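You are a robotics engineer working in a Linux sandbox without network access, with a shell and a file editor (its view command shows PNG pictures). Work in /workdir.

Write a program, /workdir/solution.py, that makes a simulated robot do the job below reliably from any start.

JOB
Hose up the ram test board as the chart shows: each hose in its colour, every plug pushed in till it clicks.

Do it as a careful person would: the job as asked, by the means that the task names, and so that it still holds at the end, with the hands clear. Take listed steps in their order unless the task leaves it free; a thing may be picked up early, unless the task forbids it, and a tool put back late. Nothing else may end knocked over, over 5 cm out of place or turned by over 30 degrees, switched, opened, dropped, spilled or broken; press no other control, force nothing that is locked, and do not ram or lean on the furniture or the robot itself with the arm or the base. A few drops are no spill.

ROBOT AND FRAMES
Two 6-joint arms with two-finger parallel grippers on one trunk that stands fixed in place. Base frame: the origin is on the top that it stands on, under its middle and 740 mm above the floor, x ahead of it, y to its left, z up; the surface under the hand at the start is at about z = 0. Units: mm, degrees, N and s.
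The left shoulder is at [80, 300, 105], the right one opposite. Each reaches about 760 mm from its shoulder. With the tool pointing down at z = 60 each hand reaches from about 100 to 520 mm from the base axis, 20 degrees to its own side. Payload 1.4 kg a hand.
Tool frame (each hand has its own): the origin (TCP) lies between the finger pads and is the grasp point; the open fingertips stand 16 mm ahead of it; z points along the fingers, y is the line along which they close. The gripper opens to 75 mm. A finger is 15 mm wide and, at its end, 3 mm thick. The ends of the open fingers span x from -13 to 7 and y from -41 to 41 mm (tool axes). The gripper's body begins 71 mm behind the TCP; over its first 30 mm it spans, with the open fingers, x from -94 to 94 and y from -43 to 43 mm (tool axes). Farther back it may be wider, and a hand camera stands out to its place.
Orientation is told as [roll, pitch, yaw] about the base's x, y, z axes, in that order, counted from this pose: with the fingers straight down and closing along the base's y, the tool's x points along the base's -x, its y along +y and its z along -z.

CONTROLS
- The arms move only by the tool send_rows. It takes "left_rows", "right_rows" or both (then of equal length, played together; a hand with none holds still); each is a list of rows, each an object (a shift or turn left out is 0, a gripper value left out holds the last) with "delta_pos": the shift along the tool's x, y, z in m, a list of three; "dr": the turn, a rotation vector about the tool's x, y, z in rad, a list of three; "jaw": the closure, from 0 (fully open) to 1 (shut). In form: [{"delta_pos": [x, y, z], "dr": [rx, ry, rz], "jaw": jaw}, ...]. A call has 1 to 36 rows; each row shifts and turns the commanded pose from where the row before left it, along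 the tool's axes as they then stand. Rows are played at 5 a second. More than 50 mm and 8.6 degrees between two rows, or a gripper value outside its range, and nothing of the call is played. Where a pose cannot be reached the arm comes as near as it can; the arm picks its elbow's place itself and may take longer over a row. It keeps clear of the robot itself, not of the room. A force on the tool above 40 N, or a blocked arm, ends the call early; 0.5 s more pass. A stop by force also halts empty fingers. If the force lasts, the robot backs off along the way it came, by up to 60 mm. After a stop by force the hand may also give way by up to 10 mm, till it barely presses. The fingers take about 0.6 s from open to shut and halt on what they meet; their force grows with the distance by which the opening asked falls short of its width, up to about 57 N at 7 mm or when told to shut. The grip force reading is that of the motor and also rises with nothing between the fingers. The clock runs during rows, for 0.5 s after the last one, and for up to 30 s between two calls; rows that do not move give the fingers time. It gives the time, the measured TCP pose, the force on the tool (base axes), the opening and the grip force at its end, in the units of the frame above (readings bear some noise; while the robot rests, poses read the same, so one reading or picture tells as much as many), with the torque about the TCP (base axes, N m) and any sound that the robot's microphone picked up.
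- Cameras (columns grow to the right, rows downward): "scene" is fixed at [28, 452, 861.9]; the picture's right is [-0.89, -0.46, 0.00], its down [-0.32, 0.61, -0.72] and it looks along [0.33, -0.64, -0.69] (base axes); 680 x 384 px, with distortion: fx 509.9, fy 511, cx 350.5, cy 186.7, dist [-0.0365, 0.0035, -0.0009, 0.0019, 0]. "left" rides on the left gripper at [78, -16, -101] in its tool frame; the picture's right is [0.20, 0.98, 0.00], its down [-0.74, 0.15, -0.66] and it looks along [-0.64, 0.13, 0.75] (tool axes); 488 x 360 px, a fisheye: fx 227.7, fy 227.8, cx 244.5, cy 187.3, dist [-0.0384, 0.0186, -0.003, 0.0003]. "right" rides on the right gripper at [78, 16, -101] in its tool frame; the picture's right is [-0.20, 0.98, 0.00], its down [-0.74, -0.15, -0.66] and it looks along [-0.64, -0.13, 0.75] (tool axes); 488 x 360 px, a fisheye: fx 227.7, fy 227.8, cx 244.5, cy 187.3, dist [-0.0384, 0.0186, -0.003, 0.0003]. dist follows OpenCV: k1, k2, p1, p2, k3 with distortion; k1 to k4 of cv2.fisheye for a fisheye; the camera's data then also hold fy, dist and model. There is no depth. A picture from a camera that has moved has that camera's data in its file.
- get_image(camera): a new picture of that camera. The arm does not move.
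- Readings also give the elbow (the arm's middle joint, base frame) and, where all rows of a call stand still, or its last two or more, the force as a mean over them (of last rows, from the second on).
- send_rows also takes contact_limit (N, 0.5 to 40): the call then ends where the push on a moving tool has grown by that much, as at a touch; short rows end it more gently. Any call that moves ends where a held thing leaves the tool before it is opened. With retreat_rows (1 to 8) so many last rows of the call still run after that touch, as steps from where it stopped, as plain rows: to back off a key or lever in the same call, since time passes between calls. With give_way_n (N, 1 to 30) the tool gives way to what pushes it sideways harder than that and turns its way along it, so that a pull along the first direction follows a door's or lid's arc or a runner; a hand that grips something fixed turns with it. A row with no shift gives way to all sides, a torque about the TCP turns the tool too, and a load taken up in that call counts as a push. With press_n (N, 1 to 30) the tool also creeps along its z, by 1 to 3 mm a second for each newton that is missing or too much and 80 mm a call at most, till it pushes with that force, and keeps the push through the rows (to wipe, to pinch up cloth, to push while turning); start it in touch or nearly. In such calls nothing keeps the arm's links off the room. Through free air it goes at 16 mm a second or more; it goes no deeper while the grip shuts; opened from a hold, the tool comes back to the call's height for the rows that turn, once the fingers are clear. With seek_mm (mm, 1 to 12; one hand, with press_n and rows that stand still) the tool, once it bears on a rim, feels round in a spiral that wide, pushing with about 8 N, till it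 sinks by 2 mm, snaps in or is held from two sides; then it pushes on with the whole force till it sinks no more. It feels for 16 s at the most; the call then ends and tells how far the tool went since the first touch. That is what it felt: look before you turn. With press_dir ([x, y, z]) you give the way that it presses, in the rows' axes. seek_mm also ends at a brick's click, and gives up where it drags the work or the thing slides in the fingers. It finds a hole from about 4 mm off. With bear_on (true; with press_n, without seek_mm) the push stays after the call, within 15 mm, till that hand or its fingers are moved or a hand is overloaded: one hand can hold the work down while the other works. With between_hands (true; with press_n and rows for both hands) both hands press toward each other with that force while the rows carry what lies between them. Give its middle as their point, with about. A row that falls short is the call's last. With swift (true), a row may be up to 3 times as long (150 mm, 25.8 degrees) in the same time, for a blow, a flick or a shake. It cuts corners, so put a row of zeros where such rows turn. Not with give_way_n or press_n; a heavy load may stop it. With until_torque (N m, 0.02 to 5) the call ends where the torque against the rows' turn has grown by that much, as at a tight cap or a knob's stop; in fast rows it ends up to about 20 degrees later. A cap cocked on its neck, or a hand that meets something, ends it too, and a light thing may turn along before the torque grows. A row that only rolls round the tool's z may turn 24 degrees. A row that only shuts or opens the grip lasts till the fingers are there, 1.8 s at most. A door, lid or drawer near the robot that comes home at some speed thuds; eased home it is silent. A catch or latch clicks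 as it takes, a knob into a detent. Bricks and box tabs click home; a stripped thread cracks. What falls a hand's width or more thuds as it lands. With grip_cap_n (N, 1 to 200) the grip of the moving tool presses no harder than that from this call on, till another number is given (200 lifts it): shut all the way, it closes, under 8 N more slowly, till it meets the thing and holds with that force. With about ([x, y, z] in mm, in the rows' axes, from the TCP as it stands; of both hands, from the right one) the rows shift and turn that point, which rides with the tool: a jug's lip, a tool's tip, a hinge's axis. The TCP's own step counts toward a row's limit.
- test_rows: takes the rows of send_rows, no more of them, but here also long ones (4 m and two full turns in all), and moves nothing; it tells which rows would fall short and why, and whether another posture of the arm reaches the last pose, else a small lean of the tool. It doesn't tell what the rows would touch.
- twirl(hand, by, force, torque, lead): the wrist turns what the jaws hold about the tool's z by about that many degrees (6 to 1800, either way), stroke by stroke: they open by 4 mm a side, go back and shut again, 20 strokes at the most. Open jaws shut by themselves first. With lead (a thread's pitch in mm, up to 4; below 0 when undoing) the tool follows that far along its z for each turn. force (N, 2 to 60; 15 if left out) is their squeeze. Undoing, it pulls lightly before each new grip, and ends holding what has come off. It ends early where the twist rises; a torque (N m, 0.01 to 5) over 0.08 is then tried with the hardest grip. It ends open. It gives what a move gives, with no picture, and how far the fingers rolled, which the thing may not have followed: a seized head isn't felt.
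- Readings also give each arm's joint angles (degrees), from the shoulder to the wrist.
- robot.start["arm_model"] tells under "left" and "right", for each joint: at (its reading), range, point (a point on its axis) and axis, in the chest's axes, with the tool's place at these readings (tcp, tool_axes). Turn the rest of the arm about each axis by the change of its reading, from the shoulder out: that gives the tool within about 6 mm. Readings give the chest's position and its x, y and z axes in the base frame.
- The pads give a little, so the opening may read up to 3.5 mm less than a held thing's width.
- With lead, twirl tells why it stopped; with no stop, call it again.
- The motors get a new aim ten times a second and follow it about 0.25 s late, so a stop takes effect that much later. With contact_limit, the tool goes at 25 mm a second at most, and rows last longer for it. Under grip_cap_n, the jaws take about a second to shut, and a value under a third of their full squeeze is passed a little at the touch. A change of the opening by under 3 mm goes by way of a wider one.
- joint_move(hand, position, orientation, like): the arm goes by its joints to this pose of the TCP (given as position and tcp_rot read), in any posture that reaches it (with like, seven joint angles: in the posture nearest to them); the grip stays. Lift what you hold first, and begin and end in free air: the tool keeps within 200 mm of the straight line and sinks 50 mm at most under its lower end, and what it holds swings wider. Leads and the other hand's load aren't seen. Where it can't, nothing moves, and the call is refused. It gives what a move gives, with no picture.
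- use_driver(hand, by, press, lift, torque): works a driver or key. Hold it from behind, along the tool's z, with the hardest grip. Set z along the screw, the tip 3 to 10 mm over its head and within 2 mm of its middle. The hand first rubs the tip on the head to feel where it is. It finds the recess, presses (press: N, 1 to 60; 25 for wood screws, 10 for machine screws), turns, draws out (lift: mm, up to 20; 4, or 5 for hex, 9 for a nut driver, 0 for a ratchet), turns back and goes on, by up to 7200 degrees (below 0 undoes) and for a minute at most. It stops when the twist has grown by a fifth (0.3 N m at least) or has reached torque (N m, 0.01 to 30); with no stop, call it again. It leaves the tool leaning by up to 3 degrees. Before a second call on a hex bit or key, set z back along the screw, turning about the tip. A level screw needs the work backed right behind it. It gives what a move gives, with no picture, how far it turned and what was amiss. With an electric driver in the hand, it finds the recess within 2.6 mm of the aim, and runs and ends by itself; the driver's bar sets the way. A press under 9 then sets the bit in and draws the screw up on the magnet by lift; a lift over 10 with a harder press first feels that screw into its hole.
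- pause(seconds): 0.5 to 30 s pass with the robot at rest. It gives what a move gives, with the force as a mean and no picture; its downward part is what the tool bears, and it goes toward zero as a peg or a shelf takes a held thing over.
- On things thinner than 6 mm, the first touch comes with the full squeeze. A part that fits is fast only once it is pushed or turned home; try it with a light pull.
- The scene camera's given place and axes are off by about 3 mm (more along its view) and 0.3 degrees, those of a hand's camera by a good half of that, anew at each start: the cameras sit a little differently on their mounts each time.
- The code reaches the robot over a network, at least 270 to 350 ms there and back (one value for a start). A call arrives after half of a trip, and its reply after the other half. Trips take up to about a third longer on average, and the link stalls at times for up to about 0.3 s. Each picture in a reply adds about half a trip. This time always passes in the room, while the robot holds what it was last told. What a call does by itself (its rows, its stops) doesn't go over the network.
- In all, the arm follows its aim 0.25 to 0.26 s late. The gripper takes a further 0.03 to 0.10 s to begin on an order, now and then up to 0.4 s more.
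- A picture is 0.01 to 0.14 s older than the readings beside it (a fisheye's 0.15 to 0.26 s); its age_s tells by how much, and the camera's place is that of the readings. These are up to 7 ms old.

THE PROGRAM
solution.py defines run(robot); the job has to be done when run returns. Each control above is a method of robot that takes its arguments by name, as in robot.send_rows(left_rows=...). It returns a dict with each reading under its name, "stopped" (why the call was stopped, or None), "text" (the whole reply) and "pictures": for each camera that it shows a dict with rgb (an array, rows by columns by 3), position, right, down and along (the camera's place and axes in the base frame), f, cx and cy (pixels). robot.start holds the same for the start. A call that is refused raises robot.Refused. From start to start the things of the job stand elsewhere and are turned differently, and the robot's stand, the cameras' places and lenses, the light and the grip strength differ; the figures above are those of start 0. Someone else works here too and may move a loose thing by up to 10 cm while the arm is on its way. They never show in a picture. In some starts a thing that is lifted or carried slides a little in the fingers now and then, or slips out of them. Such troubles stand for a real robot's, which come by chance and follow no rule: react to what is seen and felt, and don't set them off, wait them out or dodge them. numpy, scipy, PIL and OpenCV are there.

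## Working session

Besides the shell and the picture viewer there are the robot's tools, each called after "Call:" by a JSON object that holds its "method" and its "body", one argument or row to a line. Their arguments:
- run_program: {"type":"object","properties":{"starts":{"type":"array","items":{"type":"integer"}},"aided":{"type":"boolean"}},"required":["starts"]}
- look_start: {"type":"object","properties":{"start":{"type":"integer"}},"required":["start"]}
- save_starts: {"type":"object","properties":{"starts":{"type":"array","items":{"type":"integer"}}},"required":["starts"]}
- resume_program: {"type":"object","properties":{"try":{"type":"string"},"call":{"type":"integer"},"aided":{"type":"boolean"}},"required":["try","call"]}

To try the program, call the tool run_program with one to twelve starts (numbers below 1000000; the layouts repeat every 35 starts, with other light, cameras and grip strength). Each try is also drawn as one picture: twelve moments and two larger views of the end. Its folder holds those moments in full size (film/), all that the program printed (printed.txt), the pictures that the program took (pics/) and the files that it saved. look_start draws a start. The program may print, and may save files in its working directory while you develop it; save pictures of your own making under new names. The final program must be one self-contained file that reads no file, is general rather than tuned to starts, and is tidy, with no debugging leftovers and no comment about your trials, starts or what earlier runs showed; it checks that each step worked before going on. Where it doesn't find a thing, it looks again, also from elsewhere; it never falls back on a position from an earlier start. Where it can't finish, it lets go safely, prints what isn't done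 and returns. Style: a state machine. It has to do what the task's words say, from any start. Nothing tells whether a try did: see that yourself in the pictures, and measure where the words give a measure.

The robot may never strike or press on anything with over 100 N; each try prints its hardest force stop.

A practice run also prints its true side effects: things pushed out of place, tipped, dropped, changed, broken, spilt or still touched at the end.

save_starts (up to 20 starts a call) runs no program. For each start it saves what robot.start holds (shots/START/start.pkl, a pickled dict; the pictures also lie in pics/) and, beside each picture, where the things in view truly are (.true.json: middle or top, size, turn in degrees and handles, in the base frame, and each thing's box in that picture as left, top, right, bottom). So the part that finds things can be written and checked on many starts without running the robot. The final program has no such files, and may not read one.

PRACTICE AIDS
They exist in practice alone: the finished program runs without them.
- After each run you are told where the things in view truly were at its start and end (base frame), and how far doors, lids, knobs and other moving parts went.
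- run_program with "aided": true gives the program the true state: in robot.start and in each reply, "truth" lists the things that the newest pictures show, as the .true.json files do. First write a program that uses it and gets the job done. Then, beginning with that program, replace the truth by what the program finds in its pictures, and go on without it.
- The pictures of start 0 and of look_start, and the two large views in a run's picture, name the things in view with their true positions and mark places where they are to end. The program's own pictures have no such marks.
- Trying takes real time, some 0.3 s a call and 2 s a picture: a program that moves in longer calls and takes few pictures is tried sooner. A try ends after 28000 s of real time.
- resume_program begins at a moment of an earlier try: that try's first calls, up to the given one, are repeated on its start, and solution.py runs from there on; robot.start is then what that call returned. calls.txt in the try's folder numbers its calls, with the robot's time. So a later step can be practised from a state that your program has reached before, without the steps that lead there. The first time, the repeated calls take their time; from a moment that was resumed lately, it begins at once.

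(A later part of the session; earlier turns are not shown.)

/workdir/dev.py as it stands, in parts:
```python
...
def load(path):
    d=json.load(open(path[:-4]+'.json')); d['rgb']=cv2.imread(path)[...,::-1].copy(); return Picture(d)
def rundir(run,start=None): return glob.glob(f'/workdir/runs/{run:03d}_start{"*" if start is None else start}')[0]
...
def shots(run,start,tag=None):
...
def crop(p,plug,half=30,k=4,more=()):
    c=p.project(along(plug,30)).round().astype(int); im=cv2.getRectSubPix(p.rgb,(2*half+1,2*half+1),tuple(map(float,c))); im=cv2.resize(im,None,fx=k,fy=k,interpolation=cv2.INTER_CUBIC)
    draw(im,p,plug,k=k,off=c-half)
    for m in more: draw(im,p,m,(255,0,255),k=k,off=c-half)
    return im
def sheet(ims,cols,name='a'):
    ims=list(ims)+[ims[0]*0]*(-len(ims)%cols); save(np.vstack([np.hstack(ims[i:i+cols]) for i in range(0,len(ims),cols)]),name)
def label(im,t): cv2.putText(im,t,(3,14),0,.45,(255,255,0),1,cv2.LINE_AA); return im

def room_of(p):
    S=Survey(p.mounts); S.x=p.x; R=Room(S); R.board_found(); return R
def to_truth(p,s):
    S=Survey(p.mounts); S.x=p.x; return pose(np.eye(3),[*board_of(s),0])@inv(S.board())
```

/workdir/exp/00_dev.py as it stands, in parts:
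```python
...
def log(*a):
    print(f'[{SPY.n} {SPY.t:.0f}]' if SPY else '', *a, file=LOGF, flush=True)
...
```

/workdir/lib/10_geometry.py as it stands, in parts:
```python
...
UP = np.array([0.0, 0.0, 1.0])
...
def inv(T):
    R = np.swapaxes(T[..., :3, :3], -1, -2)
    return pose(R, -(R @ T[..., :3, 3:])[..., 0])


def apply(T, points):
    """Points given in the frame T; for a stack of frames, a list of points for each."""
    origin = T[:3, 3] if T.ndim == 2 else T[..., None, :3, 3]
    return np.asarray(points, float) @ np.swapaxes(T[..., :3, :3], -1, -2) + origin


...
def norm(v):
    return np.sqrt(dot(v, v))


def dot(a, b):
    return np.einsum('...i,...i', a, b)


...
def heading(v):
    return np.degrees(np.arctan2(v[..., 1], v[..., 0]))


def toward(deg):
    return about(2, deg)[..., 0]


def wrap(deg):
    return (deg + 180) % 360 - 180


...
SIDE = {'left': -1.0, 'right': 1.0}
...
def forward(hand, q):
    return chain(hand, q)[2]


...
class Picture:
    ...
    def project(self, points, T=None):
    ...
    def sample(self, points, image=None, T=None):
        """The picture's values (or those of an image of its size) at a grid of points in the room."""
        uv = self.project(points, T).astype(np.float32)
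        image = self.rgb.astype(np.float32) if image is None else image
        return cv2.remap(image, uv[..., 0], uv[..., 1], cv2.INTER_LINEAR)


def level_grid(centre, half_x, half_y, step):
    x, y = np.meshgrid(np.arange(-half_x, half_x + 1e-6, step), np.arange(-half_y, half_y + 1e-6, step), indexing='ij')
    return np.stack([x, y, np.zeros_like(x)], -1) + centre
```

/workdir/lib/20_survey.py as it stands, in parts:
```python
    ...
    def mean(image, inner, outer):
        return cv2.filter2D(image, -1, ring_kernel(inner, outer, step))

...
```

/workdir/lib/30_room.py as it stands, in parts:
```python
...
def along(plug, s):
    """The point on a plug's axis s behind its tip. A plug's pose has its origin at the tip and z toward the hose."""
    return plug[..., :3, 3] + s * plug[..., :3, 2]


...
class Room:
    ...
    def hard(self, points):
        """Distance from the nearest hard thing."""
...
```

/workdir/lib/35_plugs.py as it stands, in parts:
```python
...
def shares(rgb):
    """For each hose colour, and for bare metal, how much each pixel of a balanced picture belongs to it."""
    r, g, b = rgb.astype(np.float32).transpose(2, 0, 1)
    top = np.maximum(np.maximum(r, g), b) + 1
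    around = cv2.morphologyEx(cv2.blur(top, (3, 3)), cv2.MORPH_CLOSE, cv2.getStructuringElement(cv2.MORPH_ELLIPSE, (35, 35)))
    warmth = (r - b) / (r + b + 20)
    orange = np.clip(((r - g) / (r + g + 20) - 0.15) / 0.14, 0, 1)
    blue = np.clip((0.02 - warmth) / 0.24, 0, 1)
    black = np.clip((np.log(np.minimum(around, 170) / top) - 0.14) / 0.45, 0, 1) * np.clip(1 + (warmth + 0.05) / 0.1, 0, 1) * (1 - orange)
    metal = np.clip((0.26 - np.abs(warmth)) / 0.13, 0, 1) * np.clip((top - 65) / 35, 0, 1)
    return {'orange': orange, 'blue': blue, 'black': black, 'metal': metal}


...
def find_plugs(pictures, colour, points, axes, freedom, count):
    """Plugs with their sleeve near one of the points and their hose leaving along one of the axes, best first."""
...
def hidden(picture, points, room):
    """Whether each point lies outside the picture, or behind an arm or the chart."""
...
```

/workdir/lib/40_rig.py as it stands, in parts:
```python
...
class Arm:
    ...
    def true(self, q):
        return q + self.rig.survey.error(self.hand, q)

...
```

View /workdir/runs/009_start3/film.png

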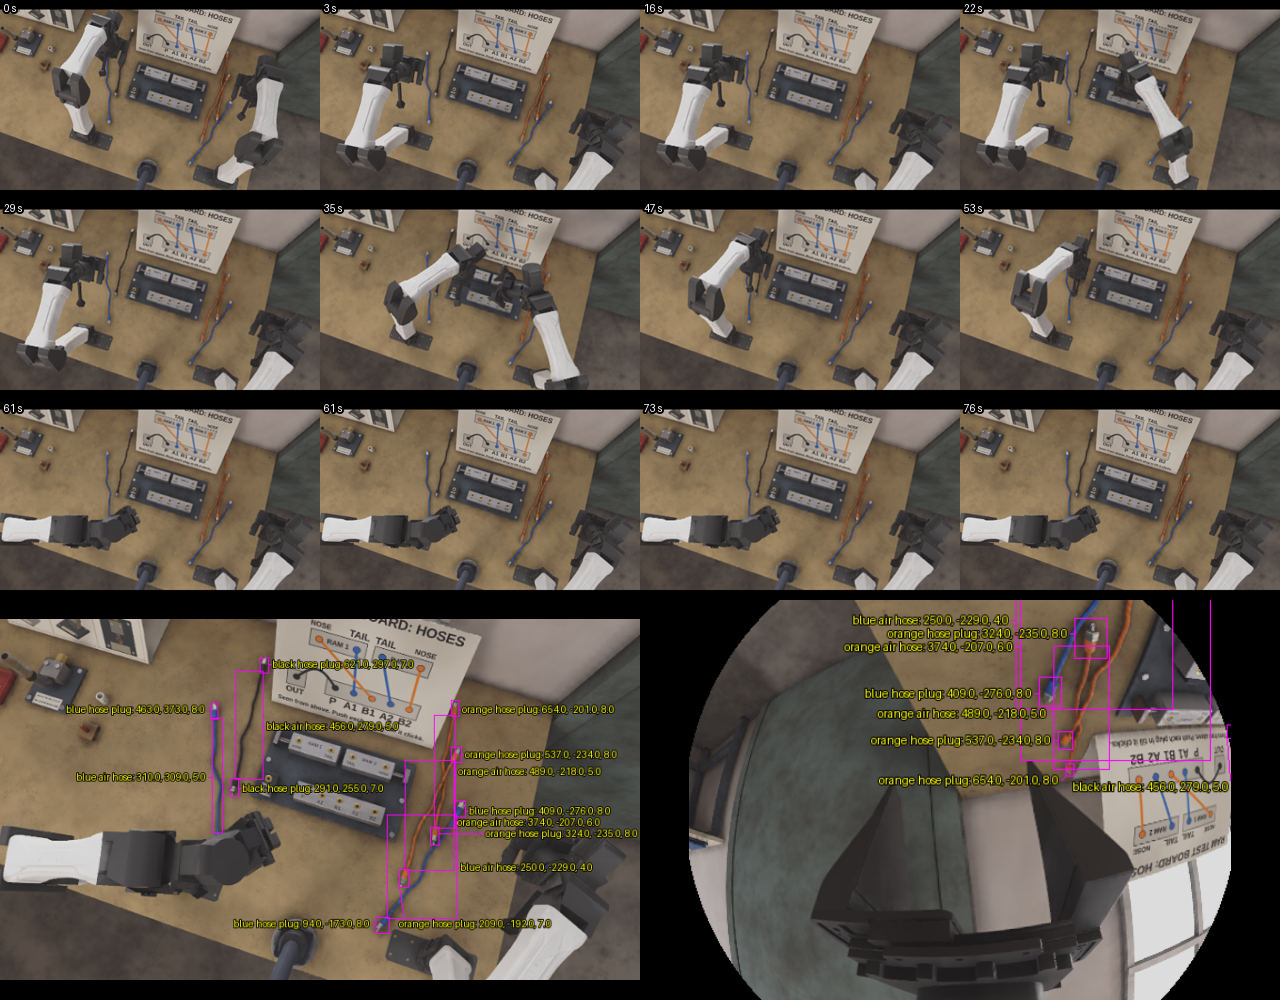

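```bash
cd /workdir; cat exp/e2.py; cat runs/011_start3/log.txt | head -30; python3 - <<'E'
import json
d=json.load(open('shots/3/pics/000_scene.true.json'))
for t in d['things']: print(t)
E
```

```text
def run(robot):
    robot = Spy(robot); rig = Rig(robot); L, R = rig.arms['left'], rig.arms['right']; S = rig.survey
    park = {'left': pose(facing(0, 30), [300, 330, 170]), 'right': pose(facing(0, 30), [300, -380, 170])}
    R.jump(park['right']); L.jump(park['left'])
    S.x[:2] = rough_board(rig.look('scene'))
    specs = [(0, 0, 10, 230), (30, -40, 25, 220), (0, 50, 15, 200), (0, 0, 40, 230), (0, 30, 40, 330)]
    calibrate(rig, 'left', specs); L.jump(park['left']); calibrate(rig, 'right', specs); R.jump(park['right'])
    def rep(tag, A): log(tag, rig.state['t'], 'tool', A.tool()[:3, 3], 'dq', A.joints() - A.aim, 'F', np.array(A.reading('force')), A.reading('opening'))
    if START < 35:
        L.jump(pose(facing(0, 0), [330, 130, 110])); R.jump(view_pose('right', np.array([340, 130, 190.]), 90, 62, 260)); rig.look('right'); L.jaws(14); rig.look('right')
        R.jump(park['right']); L.jump(pose(facing(-90, 0), [330, 130, 110])); R.jump(view_pose('right', np.array([330, 130, 190.]), 90, 62, 280)); rig.look('right'); L.jaws(75); rig.look('right')
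        R.jump(park['right'])
    robot.truth = robot.start['truth']
    t = plugs(robot, 'black'); c = np.array(t[0]['centre']); yaw = t[0]['yaw'] + 90
    c = c + rz(yaw) @ [55, 0, 0]; c[2] = 0
    G = pose(facing(yaw, 0), c + UP * 16)
    L.jump(shifted(G, UP * 70)); L.move(shifted(G, UP * 15), opening=26, shake=1); rep('pre', L)
    L.move(shifted(G, -UP * 2), step=5, shake=.4); rep('down', L)
    L.jaws(0); rep('shut', L); rig.look('left')
    L.glide(shifted(G, UP * 70), pose(facing(-45, 50), [175, 90, 290])); rep('lift', L)
    def watch(colour, n):
        rig.look('scene'); out = []
        for i in range(n):
            r = robot.pause(seconds=.55); out.append((r['t'], min(plugs(robot, colour), key=lambda t: t['centre'][2])))
        log([(t, p['centre'], p['tilt']) for t, p in out]); return np.mean([p['centre'] for t, p in out[-4:]], 0)
    def take(A, yaw, n):
        c = watch('black', n)
        Rt = facing(yaw, 55); G = pose(Rt, c + UP * 9 - Rt @ [-3, 0, 5]); H = inv(G) @ pose(facing(yaw, 0), c - UP * 21)
        A.jump(G @ pose(np.eye(3), [0, 0, -90])); rig.look(A.hand); rig.look('left' if A is R else 'right')
        A.move(G, opening=40, shake=1); rep('at', A); rig.look(A.hand); rig.look('left' if A is R else 'right')
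        A.jaws(0); rep('took', A); rig.look(A.hand); log(brief(plugs(robot, 'black')))
        return H
    H = {'right': take(R, 45, 10)}
    L.jaws(50); L.glide(L.goal() @ pose(np.eye(3), [0, 0, -40]), pose(facing(-20, 50), [260, 260, 260]))
    R.glide(pose(facing(45, 55), [200, -80, 330]))
    H['left'] = take(L, -45, 8)
    def at(h, port, yaw, d, tilt=-2): return pose(facing(yaw, tilt), S.port(port) + d) @ inv(H[h])
    def insert(A, port, yaw):
        h = A.hand
        A.move(at(h, port, yaw, UP * 30), shake=1); rig.look(h); rig.look('left' if A is R else 'right'); log('hover', brief(plugs(robot, 'black')), S.port(port))
        A.move(at(h, port, yaw, UP * 6), step=10, shake=.5); rep('hover6', A)
        T0 = A.tool(); down = (T0[:3, :3].T @ -UP).tolist()
        rig.state = robot.send_rows(**{h + '_rows': [{}] * 3}, press_n=15, press_dir=down, seek_mm=6); A.aim = A.joints(); rep('seek', A)
        log('turned', rotvec(T0[:3, :3].T @ A.tool()[:3, :3])); rig.look(h); log(brief(plugs(robot, 'black')))
        if START < 35:
            q0 = A.aim; D = []
            for j in range(6):
                for sgn in (1, -1):
                    A.play([q0 + sgn * np.eye(6)[j] * [1.5, 2, 2, 5, 5, 5][j]] * 3)
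                    tau = geo_jac(h, A.joints()).T @ np.r_[A.reading('force'), A.reading('moment')]; D.append(np.r_[A.aim - A.joints(), tau])
            D = np.array(D); np.save('K' + h + '.npy', D); A.play([q0] * 2)
        A.jaws(25); A.move(A.goal() @ pose(np.eye(3), [0, 0, -50])); A.move(shifted(A.goal(), [-20, -70 * SIDE[h], 80])); rig.look(h)
    both(rig, {'left': L.line([at('left', 'OUT', -40, [-30, 20, 90])]), 'right': R.line([at('right', 'P', 40, [-10, 0, 120])])})
    insert(R, 'P', 40); insert(L, 'OUT', -40)
    rig.look('scene'); log(brief(plugs(robot, 'black')))
 left hand would fall short: row 25, 26, 27, 28, 29, 30, 31, 32, 33, 34, 35, 36 (row 25: the arm would meet the robot's body; short by 5.0 mm and 1.0 degrees; no clear posture reaches the last pose from here)
 left hand would fall short: row 25, 26, 27, 28, 29, 30, 31, 32, 33, 34, 35, 36 (row 25: the arm would meet the robot's body; short by 6.0 mm and 1.0 degrees; no clear posture reaches the last pose from here; it does with the tool turned by [-22.0, -20.0, 3.0] degrees about the base axes)
 every row is in reach
{'name': 'black air hose', 'centre': [456.0, 281.0, 5.0], 'corners': [[312.0, 263.0, 6.0], [312.0, 263.0, 6.0], [600.0, 294.0, 7.0], [600.0, 294.0, 7.0]], 'top_z': 7.0, 'box': [247, 55, 279, 169]}
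{'name': 'black hose plug', 'centre': [292.0, 260.0, 7.0], 'size': [14.0, 17.0, 42.0], 'yaw': -84.0, 'tilt': 92, 'foot_top_z': [-4.0, 19.0], 'box': [242, 169, 251, 188]}
{'name': 'black hose plug', 'centre': [621.0, 296.0, 7.0], 'size': [14.0, 17.0, 42.0], 'yaw': -84.0, 'tilt': 90, 'foot_top_z': [-4.0, 18.0], 'box': [276, 41, 285, 57]}
{'name': 'blue air hose', 'centre': [310.0, 309.0, 5.0], 'corners': [[177.0, 252.0, 8.0], [177.0, 252.0, 8.0], [444.0, 365.0, 8.0], [444.0, 365.0, 8.0]], 'top_z': 8.0, 'box': [225, 105, 236, 227]}
{'name': 'blue hose plug', 'centre': [158.0, 244.0, 8.0], 'size': [14.0, 17.0, 42.0], 'yaw': -67.0, 'tilt': 91, 'foot_top_z': [0.0, 17.0], 'box': [228, 227, 236, 246]}
{'name': 'blue hose plug', 'centre': [463.0, 373.0, 8.0], 'size': [14.0, 17.0, 42.0], 'yaw': -67.0, 'tilt': 91, 'foot_top_z': [0.0, 17.0]}
{'name': 'orange air hose', 'centre': [374.0, -207.0, 6.0], 'corners': [[229.0, -193.0, 6.0], [517.0, -230.0, 9.0], [517.0, -230.0, 9.0], [229.0, -193.0, 6.0]], 'top_z': 9.0, 'box': [430, 150, 482, 267]}
{'name': 'orange hose plug', 'centre': [209.0, -192.0, 7.0], 'size': [14.0, 17.0, 42.0], 'yaw': -95.0, 'tilt': 92, 'foot_top_z': [-4.0, 19.0], 'box': [424, 266, 434, 285]}
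{'name': 'orange hose plug', 'centre': [537.0, -234.0, 8.0], 'size': [14.0, 17.0, 42.0], 'yaw': -103.0, 'tilt': 87, 'foot_top_z': [-4.0, 20.0], 'box': [479, 136, 490, 152]}
{'name': 'blue air hose', 'centre': [250.0, -229.0, 4.0], 'corners': [[114.0, -180.0, 8.0], [389.0, -271.0, 8.0], [389.0, -271.0, 8.0], [114.0, -180.0, 8.0]], 'top_z': 8.0, 'box': [411, 208, 485, 318]}
{'name': 'blue hose plug', 'centre': [94.0, -173.0, 8.0], 'size': [14.0, 17.0, 42.0], 'yaw': -111.0, 'tilt': 91, 'foot_top_z': [0.0, 17.0], 'box': [399, 317, 413, 334]}
{'name': 'blue hose plug', 'centre': [409.0, -276.0, 8.0], 'size': [14.0, 17.0, 42.0], 'yaw': -103.0, 'tilt': 91, 'foot_top_z': [-1.0, 17.0], 'box': [483, 194, 494, 210]}
{'name': 'orange air hose', 'centre': [489.0, -218.0, 5.0], 'corners': [[345.0, -232.0, 7.0], [345.0, -232.0, 7.0], [634.0, -203.0, 7.0], [634.0, -203.0, 7.0]], 'top_z': 7.0, 'box': [461, 102, 483, 222]}
{'name': 'orange hose plug', 'centre': [324.0, -235.0, 8.0], 'size': [14.0, 17.0, 42.0], 'yaw': 95.0, 'tilt': 94, 'foot_top_z': [-3.0, 20.0], 'box': [457, 221, 466, 240]}
{'name': 'orange hose plug', 'centre': [654.0, -201.0, 8.0], 'size': [14.0, 17.0, 42.0], 'yaw': 97.0, 'tilt': 95, 'foot_top_z': [-3.0, 20.0], 'box': [479, 86, 487, 103]}
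{'name': 'hose chart', 'centre': [629.0, 35.0, 133.0], 'size': [420.0, 193.0, 265.0], 'yaw': -90.0, 'tilt': 0, 'foot_top_z': [0.0, 265.0], 'box': [289, -19, 512, 138]}
```

```bash
cd /workdir; cat > q3.py <<'E'
from dev import *
import time; ims=[]
def sphere(n):
    k=np.arange(n)+.5; z=1-2*k/n; return toward(137.508*k)*np.sqrt(1-z*z)[:,None]+z[:,None]*UP
AX=sphere(260); AX=AX[AX[:,2]>-0.25]
for s in (0,1,3,4,6,7,9,28):
    P=shots(10,s,'close')
    for a,b in zip(P[::2],P[1::2]):
        T=[t for t in a.truth if t['name'].endswith('hose plug')]
        M=inv(to_truth(a,s)); C=apply(M,[t['centre'] for t in T])
        i=np.argmin(norm(C-a.T[:3,3])+norm(C-b.T[:3,3])+2*norm(a.project(C)-[244,110])); t=T[i]; col=t['name'].split()[0]
        g=np.arange(-30,30.1,2.5); pts=C[i]+np.stack(np.meshgrid(g,g,g),-1).reshape(-1,3); pts=pts[pts[:,2]>0]
        t0=time.time(); F=find_plugs([a,b],col,pts,AX,[1,1,1],3)
        if not F: print(s,col,C[i],'none'); continue
        sc,pl=F[0]
        print(s,col,C[i].round(),'scores',np.round([f[0] for f in F],2),'err',(along(pl,21)-C[i]).round(1),'yaw',round(wrap(2*(heading(pl[:3,2])-t['yaw']-90))/2),'rise',round(np.degrees(np.arcsin(pl[2,2]))),t['tilt'],f'{time.time()-t0:.1f}s')
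        ims+=[label(crop(p,pl,48,1.6.__round__() ),f'{s} {sc:.2f}') for p in(a,b)]
sheet(ims[:48],8)
E
python3 q3.py
```

```text
4 orange [ 197. -392.    8.] scores [0.94 0.94 0.93] err [-3.4 -2.3  0. ] yaw 2 rise -3 91 5.0s
4 blue [ 354. -354.    8.] scores [0.85 0.64 0.62] err [-1.4 -2.3 -2.2] yaw 1 rise -3 91 3.4s
4 black [286. 176.   7.] scores [0.46 0.45 0.43] err [-4.   4.1 23.4] yaw 11 rise 53 92 4.7s
4 black [286. 176.   7.] scores [0.52 0.48 0.48] err [18.3  8.2 -5.3] yaw 2 rise -3 92 4.9s
7 blue [ 117. -422.    8.] scores [0.98 0.8  0.52] err [-8.1 -3.1  0.7] yaw 1 rise -5 91 4.6s
7 orange [ -36. -264.    8.] scores [0.5 0.5 0.5] err [-12.9  -7.   16.8] yaw -5 rise 7 91 3.0s
7 black [148. 112.   7.] scores [0.6  0.6  0.52] err [-2.9  1.1  0. ] yaw 0 rise 9 90 4.5s
7 black [148. 112.   7.] scores [0.5  0.48 0.46] err [-14.   24.9  33.5] yaw 12 rise 10 90 4.3s
28 blue [195. 106.   8.] scores [0.94 0.94 0.52] err [-7.6  4.5  0. ] yaw 0 rise 0 91 4.9s
28 black [14. 93.  7.] scores [0.69 0.69 0.65] err [-8.   4.4 -0. ] yaw 2 rise 4 92 4.7s
28 orange [  83. -552.    8.] scores [0.85 0.85 0.85] err [-7.5  4.6  2.5] yaw 1 rise 8 91 4.7s
28 blue [ -37. -357.    7.] scores [0.99 0.99 0.99] err [-9.1  4.5  3.9] yaw 1 rise -2 90 4.5s
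```

View /workdir/view/a.png

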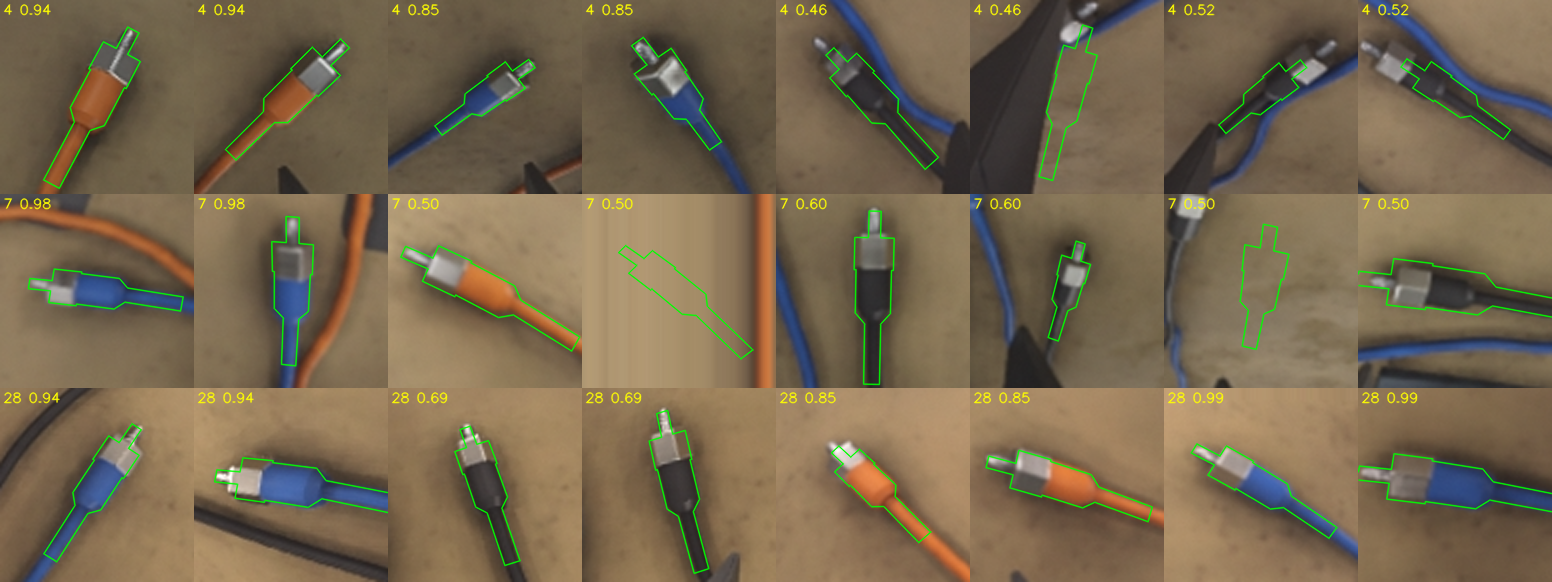

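```bash
cd /workdir; for s in 0 1 3 4 6 7 9 28; do echo == $s; tail -4 runs/010_start$s/log.txt | cut -c1-200; ls runs/010_start$s/pics/*.png | wc -l; done
```

```text
== 0
    raise Setback('the board is not in sight')
<run_path>.Setback: the board is not in sight

[38 160] done 208.70465922355652 12.443644824
15
== 1
    raise Setback('the board is not in sight')
<run_path>.Setback: the board is not in sight

[37 158] done 205.10996651649475 12.111413759
15
== 3
    raise Setback('the board is not in sight')
<run_path>.Setback: the board is not in sight

[37 157] done 217.48067378997803 12.247397018
15
== 4
[112 424] scanned left 4
[114 432] look left close 3 [389.4 -58.7   1.9] [-0.2  0.2 -0.4 -0.2  0.8  0.3] lag [-0.1  0.1  0.5 -0.1 -0.1 -0.3]
[118 444] look left close 2 [389.4 -58.8   1.9] [-0.   0.  -0.2 -0.1  0.1 -0.3] lag [-0.1 -0.2  0.5  0.1 -0.1 -0.3]
[121 459] done 521.5874781608582 24.745417123
47
== 6
    raise Setback('the board is not in sight')
<run_path>.Setback: the board is not in sight

[38 159] done 208.2609543800354 12.569346351
15
== 7
[91 329] look left close 5 [ 241.2 -122.     0.3] [-0.2  0.2 -0.2  0.7  0.8  0.5] lag [ 0.3  0.   0.2 -0.3  0.1  0.4]
[93 335] look left close 3 [ 241.1 -121.8    0.3] [ 0.2  0.3  0.1  0.6 -0.6  0.4] lag [ 0.1  0.4 -0.  -0.1  0.2  0. ]
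[95 339] look left close 2 [ 241.2 -121.8    0.3] [ 0.2  0.1  0.2  0.5 -0.5 -0.1] lag [ 0.4  0.4 -0.2  0.4  0.2  0.5]
[98 354] done 399.80619502067566 19.375591373
41
== 9
    raise Setback('the board is not in sight')
<run_path>.Setback: the board is not in sight

[37 156] done 216.10774874687195 12.679705019
15
== 28
[91 342] look right scan 3 [ 230.6 -170.    -0.3] [ 0.  -0.1  0.1  0.1 -0.  -0.2] lag [-0.5  0.4  0.1 -0.4 -0.7 -0.4]
[93 348] look right scan 3 [ 230.3 -170.1   -0.3] [-0.2  0.2  0.1  0.2  0.4 -0.3] lag [ 0.   0.1 -0.2 -0.1  0.2  0.4]
[98 361] scanned right 6
[109 399] done 483.7629313468933 22.932355912
43
```

```bash
cd /workdir; cat > q4.py <<'E'
from dev import *
ims=[]
for s in (4,7,28):
    P=shots(10,s)
    seen={}
    for p in P:
        if p.tag not in('scan','close'): continue
        for t in p.truth:
            if t['name']=='black hose plug':
                c=apply(inv(to_truth(p,s)),t['centre']); uv=p.project(c)
                if not(10<uv[0]<478 and 10<uv[1]<200) or norm(c-p.T[:3,3])>450: continue
                k=norm(c-p.T[:3,3])/228; h=int(45/k)
                def cr(im): return cv2.resize(cv2.getRectSubPix(im.astype(np.float32),(2*h+1,2*h+1),tuple(map(float,uv))),(128,128),interpolation=cv2.INTER_CUBIC)
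                b=p.rgb*p.gain; r,g,bl=b.transpose(2,0,1); w=(r-bl)/(r+bl+20)
                ims+=[label(np.clip(np.vstack([cr(b),cr(np.dstack([p.shares['black']]*3)*255),cr(np.dstack([w]*3)*600+60)]),0,255).astype(np.uint8),f'{s} {norm(c-p.T[:3,3]):.0f}')]
print(len(ims)); sheet(ims[:24],12)
E
python3 q4.py
```

```text
31
```

View /workdir/view/a.png

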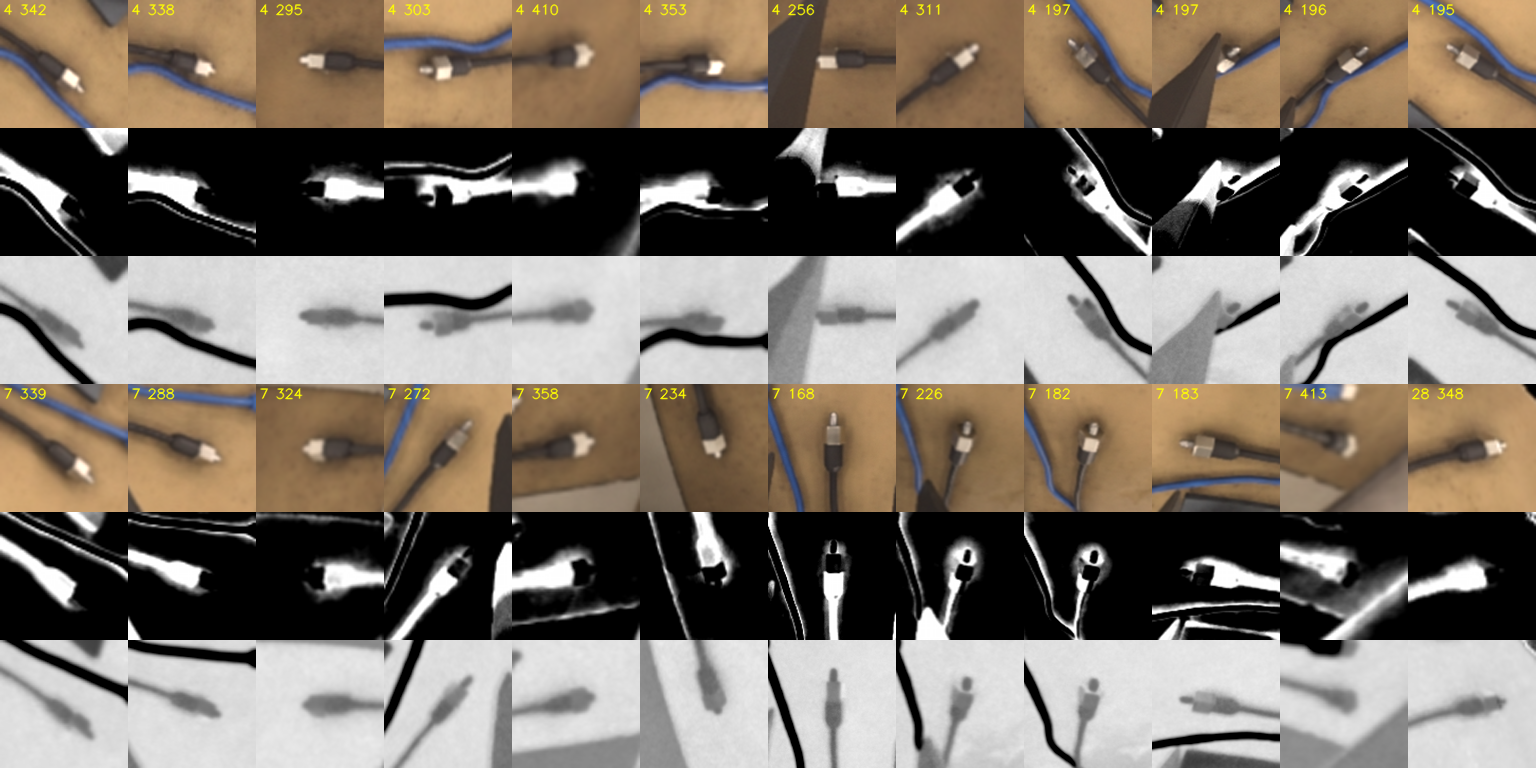

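```bash
cd /workdir; python3 - <<'E'
s=open('lib/35_plugs.py').read()
a=s.index("    black = np.clip((np.log"); b=s.index("    metal = ")
s=s[:a]+"""    dark = np.clip((np.log(np.minimum(around, 170) / top) - 0.2) / 0.4, 0, 1)
    black = dark * np.clip((0.245 - warmth) / 0.09, 0, 1) * (1 - cv2.dilate(np.maximum(blue, orange), np.ones((3, 3))))
"""+s[b:]
open('lib/35_plugs.py','w').write(s)
E
cat > q.py <<'E'
from dev import *
import time; B=[]
for s in (4,7,28):
    P=shots(10,s,'scan'); T=np.array([t['centre'] for p in P for t in p.truth if t['name'].endswith('hose plug')]); N=[t['name'] for p in P for t in p.truth if t['name'].endswith('hose plug')]
    x,y=P[-1].x[:2]; res={}; t0=time.time()
    for col in sys.argv[1:]:
        good={};bad=[]
        for p in P:
            R=room_of(p)
            pts=level_grid([(x+230)/2,y-285*SIDE[p.hand],7.5],(x+370)/2,170,2.5).reshape(-1,3); d=p.T[:3,3]-pts; pts=pts[228*d[:,2]/dot(d,d)>0.35]
            pts=pts[p.sample(pts[:30000*(len(pts)//30000)+len(pts)%30000][None,:32000],p.shares[col])[0].tolist().__len__()*0==0][0] if 0 else pts
            pts=pts[R.hard(pts+UP*10)>12]
            for sc,pl in find_plugs([p],col,pts,toward(np.arange(0,360,15)),[1,1,0],8):
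                if hidden(p,np.array([along(pl,k) for k in (10,30,55)]),R).any(): continue
                e=norm((T-apply(to_truth(p,s),along(pl,21)))[:,:2])+np.array([0 if n.startswith(col) else 99 for n in N])
                if e.min()<20: good.setdefault(tuple((T[e.argmin()][:2]).astype(int).tolist()),[]).append(round(float(sc),2))
                elif sc>.3: bad.append(round(float(sc),2)); B.append((sc,label(crop(p,pl,24,3),f'{s} {col} {sc:.2f}')))
        print(s,col,good,'BAD',sorted(bad)[::-1][:5])
    print(time.time()-t0)
sheet([b for _,b in sorted(B,key=lambda b:-b[0])[:20]],10,'b')
E
python3 q.py black; python3 q3.py | grep black; python3 q4.py
```

```text
4 black {(288, 168): [0.77, 0.77, 0.73, 0.73, 0.76, 0.85, 0.69, 0.52], (611, 245): [0.86, 0.86, 0.82, 0.81, 0.88, 0.87, 0.87]} BAD [0.65, 0.6, 0.59, 0.58, 0.56]
9.766434669494629
7 black {(138, 114): [0.87, 0.87, 0.91, 0.89], (469, 136): [0.82, 0.82, 0.82, 0.82, 0.86, 0.86, 0.86]} BAD [0.55, 0.52, 0.51, 0.5, 0.48]
8.067171335220337
28 black {(339, 61): [0.88, 0.84, 0.89, 0.55], (10, 96): [0.85, 0.85, 0.9]} BAD [0.57, 0.51, 0.49, 0.49, 0.48]
6.90473198890686
4 black [286. 176.   7.] scores [0.52 0.52 0.5 ] err [3.2 3.2 1.4] yaw 12 rise 53 92 4.2s
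4 black [286. 176.   7.] scores [0.7  0.52 0.52] err [ 0.3  1.8 -3.1] yaw 4 rise 0 92 4.1s
7 black [148. 112.   7.] scores [0.72 0.72 0.58] err [-4.5  0.9  0.3] yaw 0 rise -5 90 4.0s
7 black [148. 112.   7.] scores [0.7  0.53 0.52] err [-4.8  0.4  0.6] yaw -1 rise -4 90 3.3s
28 black [14. 93.  7.] scores [0.96 0.96 0.86] err [-8.7  4.3 -0.5] yaw 1 rise -2 92 4.6s
31
```

View /workdir/view/b.png

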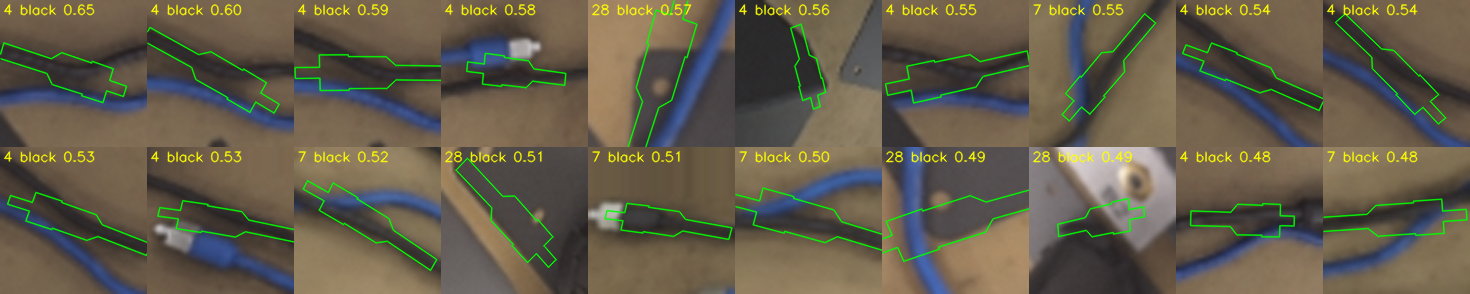

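```bash
cd /workdir; cat > q5.py <<'E'
from dev import *
import re
rows=[]
for s in (4,7,28):
    PIC=pickle.load(open(rundir(10,s)+'/pics.pkl','rb'))
    for l in open(rundir(10,s)+'/log.txt'):
        m=re.match(r'\[(\d+) \d+\] look (\w+) (\w+) .*lag \[(.*)\]',l)
        if m:
            p=PIC[int(m[1])]; lag=np.array(m[4].split(),float); e=forward(m[2],p['q'])[:3,3]-forward(m[2],p['q']-lag)[:3,3]
            rows.append((m[3],lag,e))
for tag in('cal','close','scan'):
    L=np.array([r[1] for r in rows if r[0]==tag]); E=np.array([r[2] for r in rows if r[0]==tag]); print(tag,len(L),'lag mean',L.mean(0),'sd',L.std(0),'mm mean',E.mean(0),'sd',E.std(0),'max',np.abs(E).max(0))
E
python3 q5.py; grep -h -E "^(pre|down|hover6|at|seek|took|turned)" runs/008_start*/log.txt runs/008_start*/printed.txt 2>/dev/null | cut -c1-190 | head -40
```

```text
cal 48 lag mean [ 0.02 -0.02  0.2  -0.09  0.04 -0.05] sd [0.17 0.28 0.35 0.22 0.17 0.18] mm mean [ 0.    0.58 -0.85] sd [0.7  0.76 1.57] max [1.62 2.31 4.85]
close 8 lag mean [-3.16  2.85 -0.53 -0.04 -1.51 -6.2 ] sd [ 8.56  7.39  2.08  0.29  4.15 16.37] mm mean [ 5.56  1.33 -3.42] sd [16.74  2.23  5.9 ] max [49.82  6.71 18.99]
scan 14 lag mean [-0.06 -0.05  0.08 -0.19 -0.1  -0.02] sd [0.34 0.45 0.47 0.27 0.36 0.58] mm mean [ 0.09  0.5  -0.11] sd [1.6  1.74 2.06] max [3.64 4.23 3.85]
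pre 19.2 tool [293.5 261.   42.7] dq [-0.1  0.1 -0.1  0.3  0.1 -0.1] F [-3.8, 0.4, -0.4] 30.0
down 22.7 tool [293.3 260.4  18.4] dq [-0.  -0.3  0.2  0.1  0.1  0.1] F [0.2, 0.2, 0.1] 30.0
hover6 38.8 tool [310.4 177.8  70.1] dq [ 0.3  0.2 -0.1  0.3  0.5  0.1] F [-0.3, 2.1, 1.0] 15.3
seek 47.6 tool [308.1 177.4  65.4] dq [  5.6   3.7   5.2 -12.1  11.2   4.4] F [0.6, 2.5, 5.7] 15.3
press 49.8 tool [308.4 178.3  65.4] dq [  5.4   3.7   5.  -11.6  11.2   4.5] F [-2.3, 1.0, 4.1] 15.3
pre 18.2 tool [293.3 259.7  41.7] dq [ 0.1 -0.2  0.3 -0.2 -0.1 -0.1] F [-2.2, -0.2, -0.7] 30.2
down 21.6 tool [293.3 260.7  18.4] dq [-0.  -0.4  0.2  0.1  0.1 -0.1] F [-0.3, 0.2, 0.0] 30.2
hover6 36.8 tool [314.2 177.6  72.2] dq [-0.1 -0.2  0.   0.2 -0.2 -0.3] F [1.5, 0.0, 0.7] 15.2
seek 43.2 tool [312.8 178.1  63.1] dq [ 2.6 -0.4  5.9 -9.2  4.8  0.6] F [-1.5, -0.3, -0.1] 15.1
press 45.7 tool [314.9 177.8  62.2] dq [  4.    0.7   7.8 -14.3   7.7  -0.8] F [-1.1, 0.1, 0.8] 15.1
pre 18.4 tool [294.1 259.9  41.8] dq [ 0.   0.3 -0.3  0.3  0.   0. ] F [-0.3, -0.9, 0.0] 30.3
down 21.9 tool [293.9 260.7  17.8] dq [-0.1 -0.3  0.1 -0.   0.1 -0.1] F [-2.4, -0.8, 0.3] 30.3
hover6 37.6 tool [314.9 179.8  72.7] dq [ 0.1  0.2 -0.1 -0.  -0.4  0.2] F [0.4, 0.6, -0.6] 15.1
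seek 43.6 tool [312.6 179.9  62.7] dq [  3.9   0.3   6.4 -10.4   6.4   1.7] F [-1.1, 0.5, 2.3] 15.1
press 46.0 tool [314.7 179.4  61.5] dq [  5.6   1.8   8.6 -16.5   9.8   0.1] F [-2.2, -0.4, 1.4] 15.0
```

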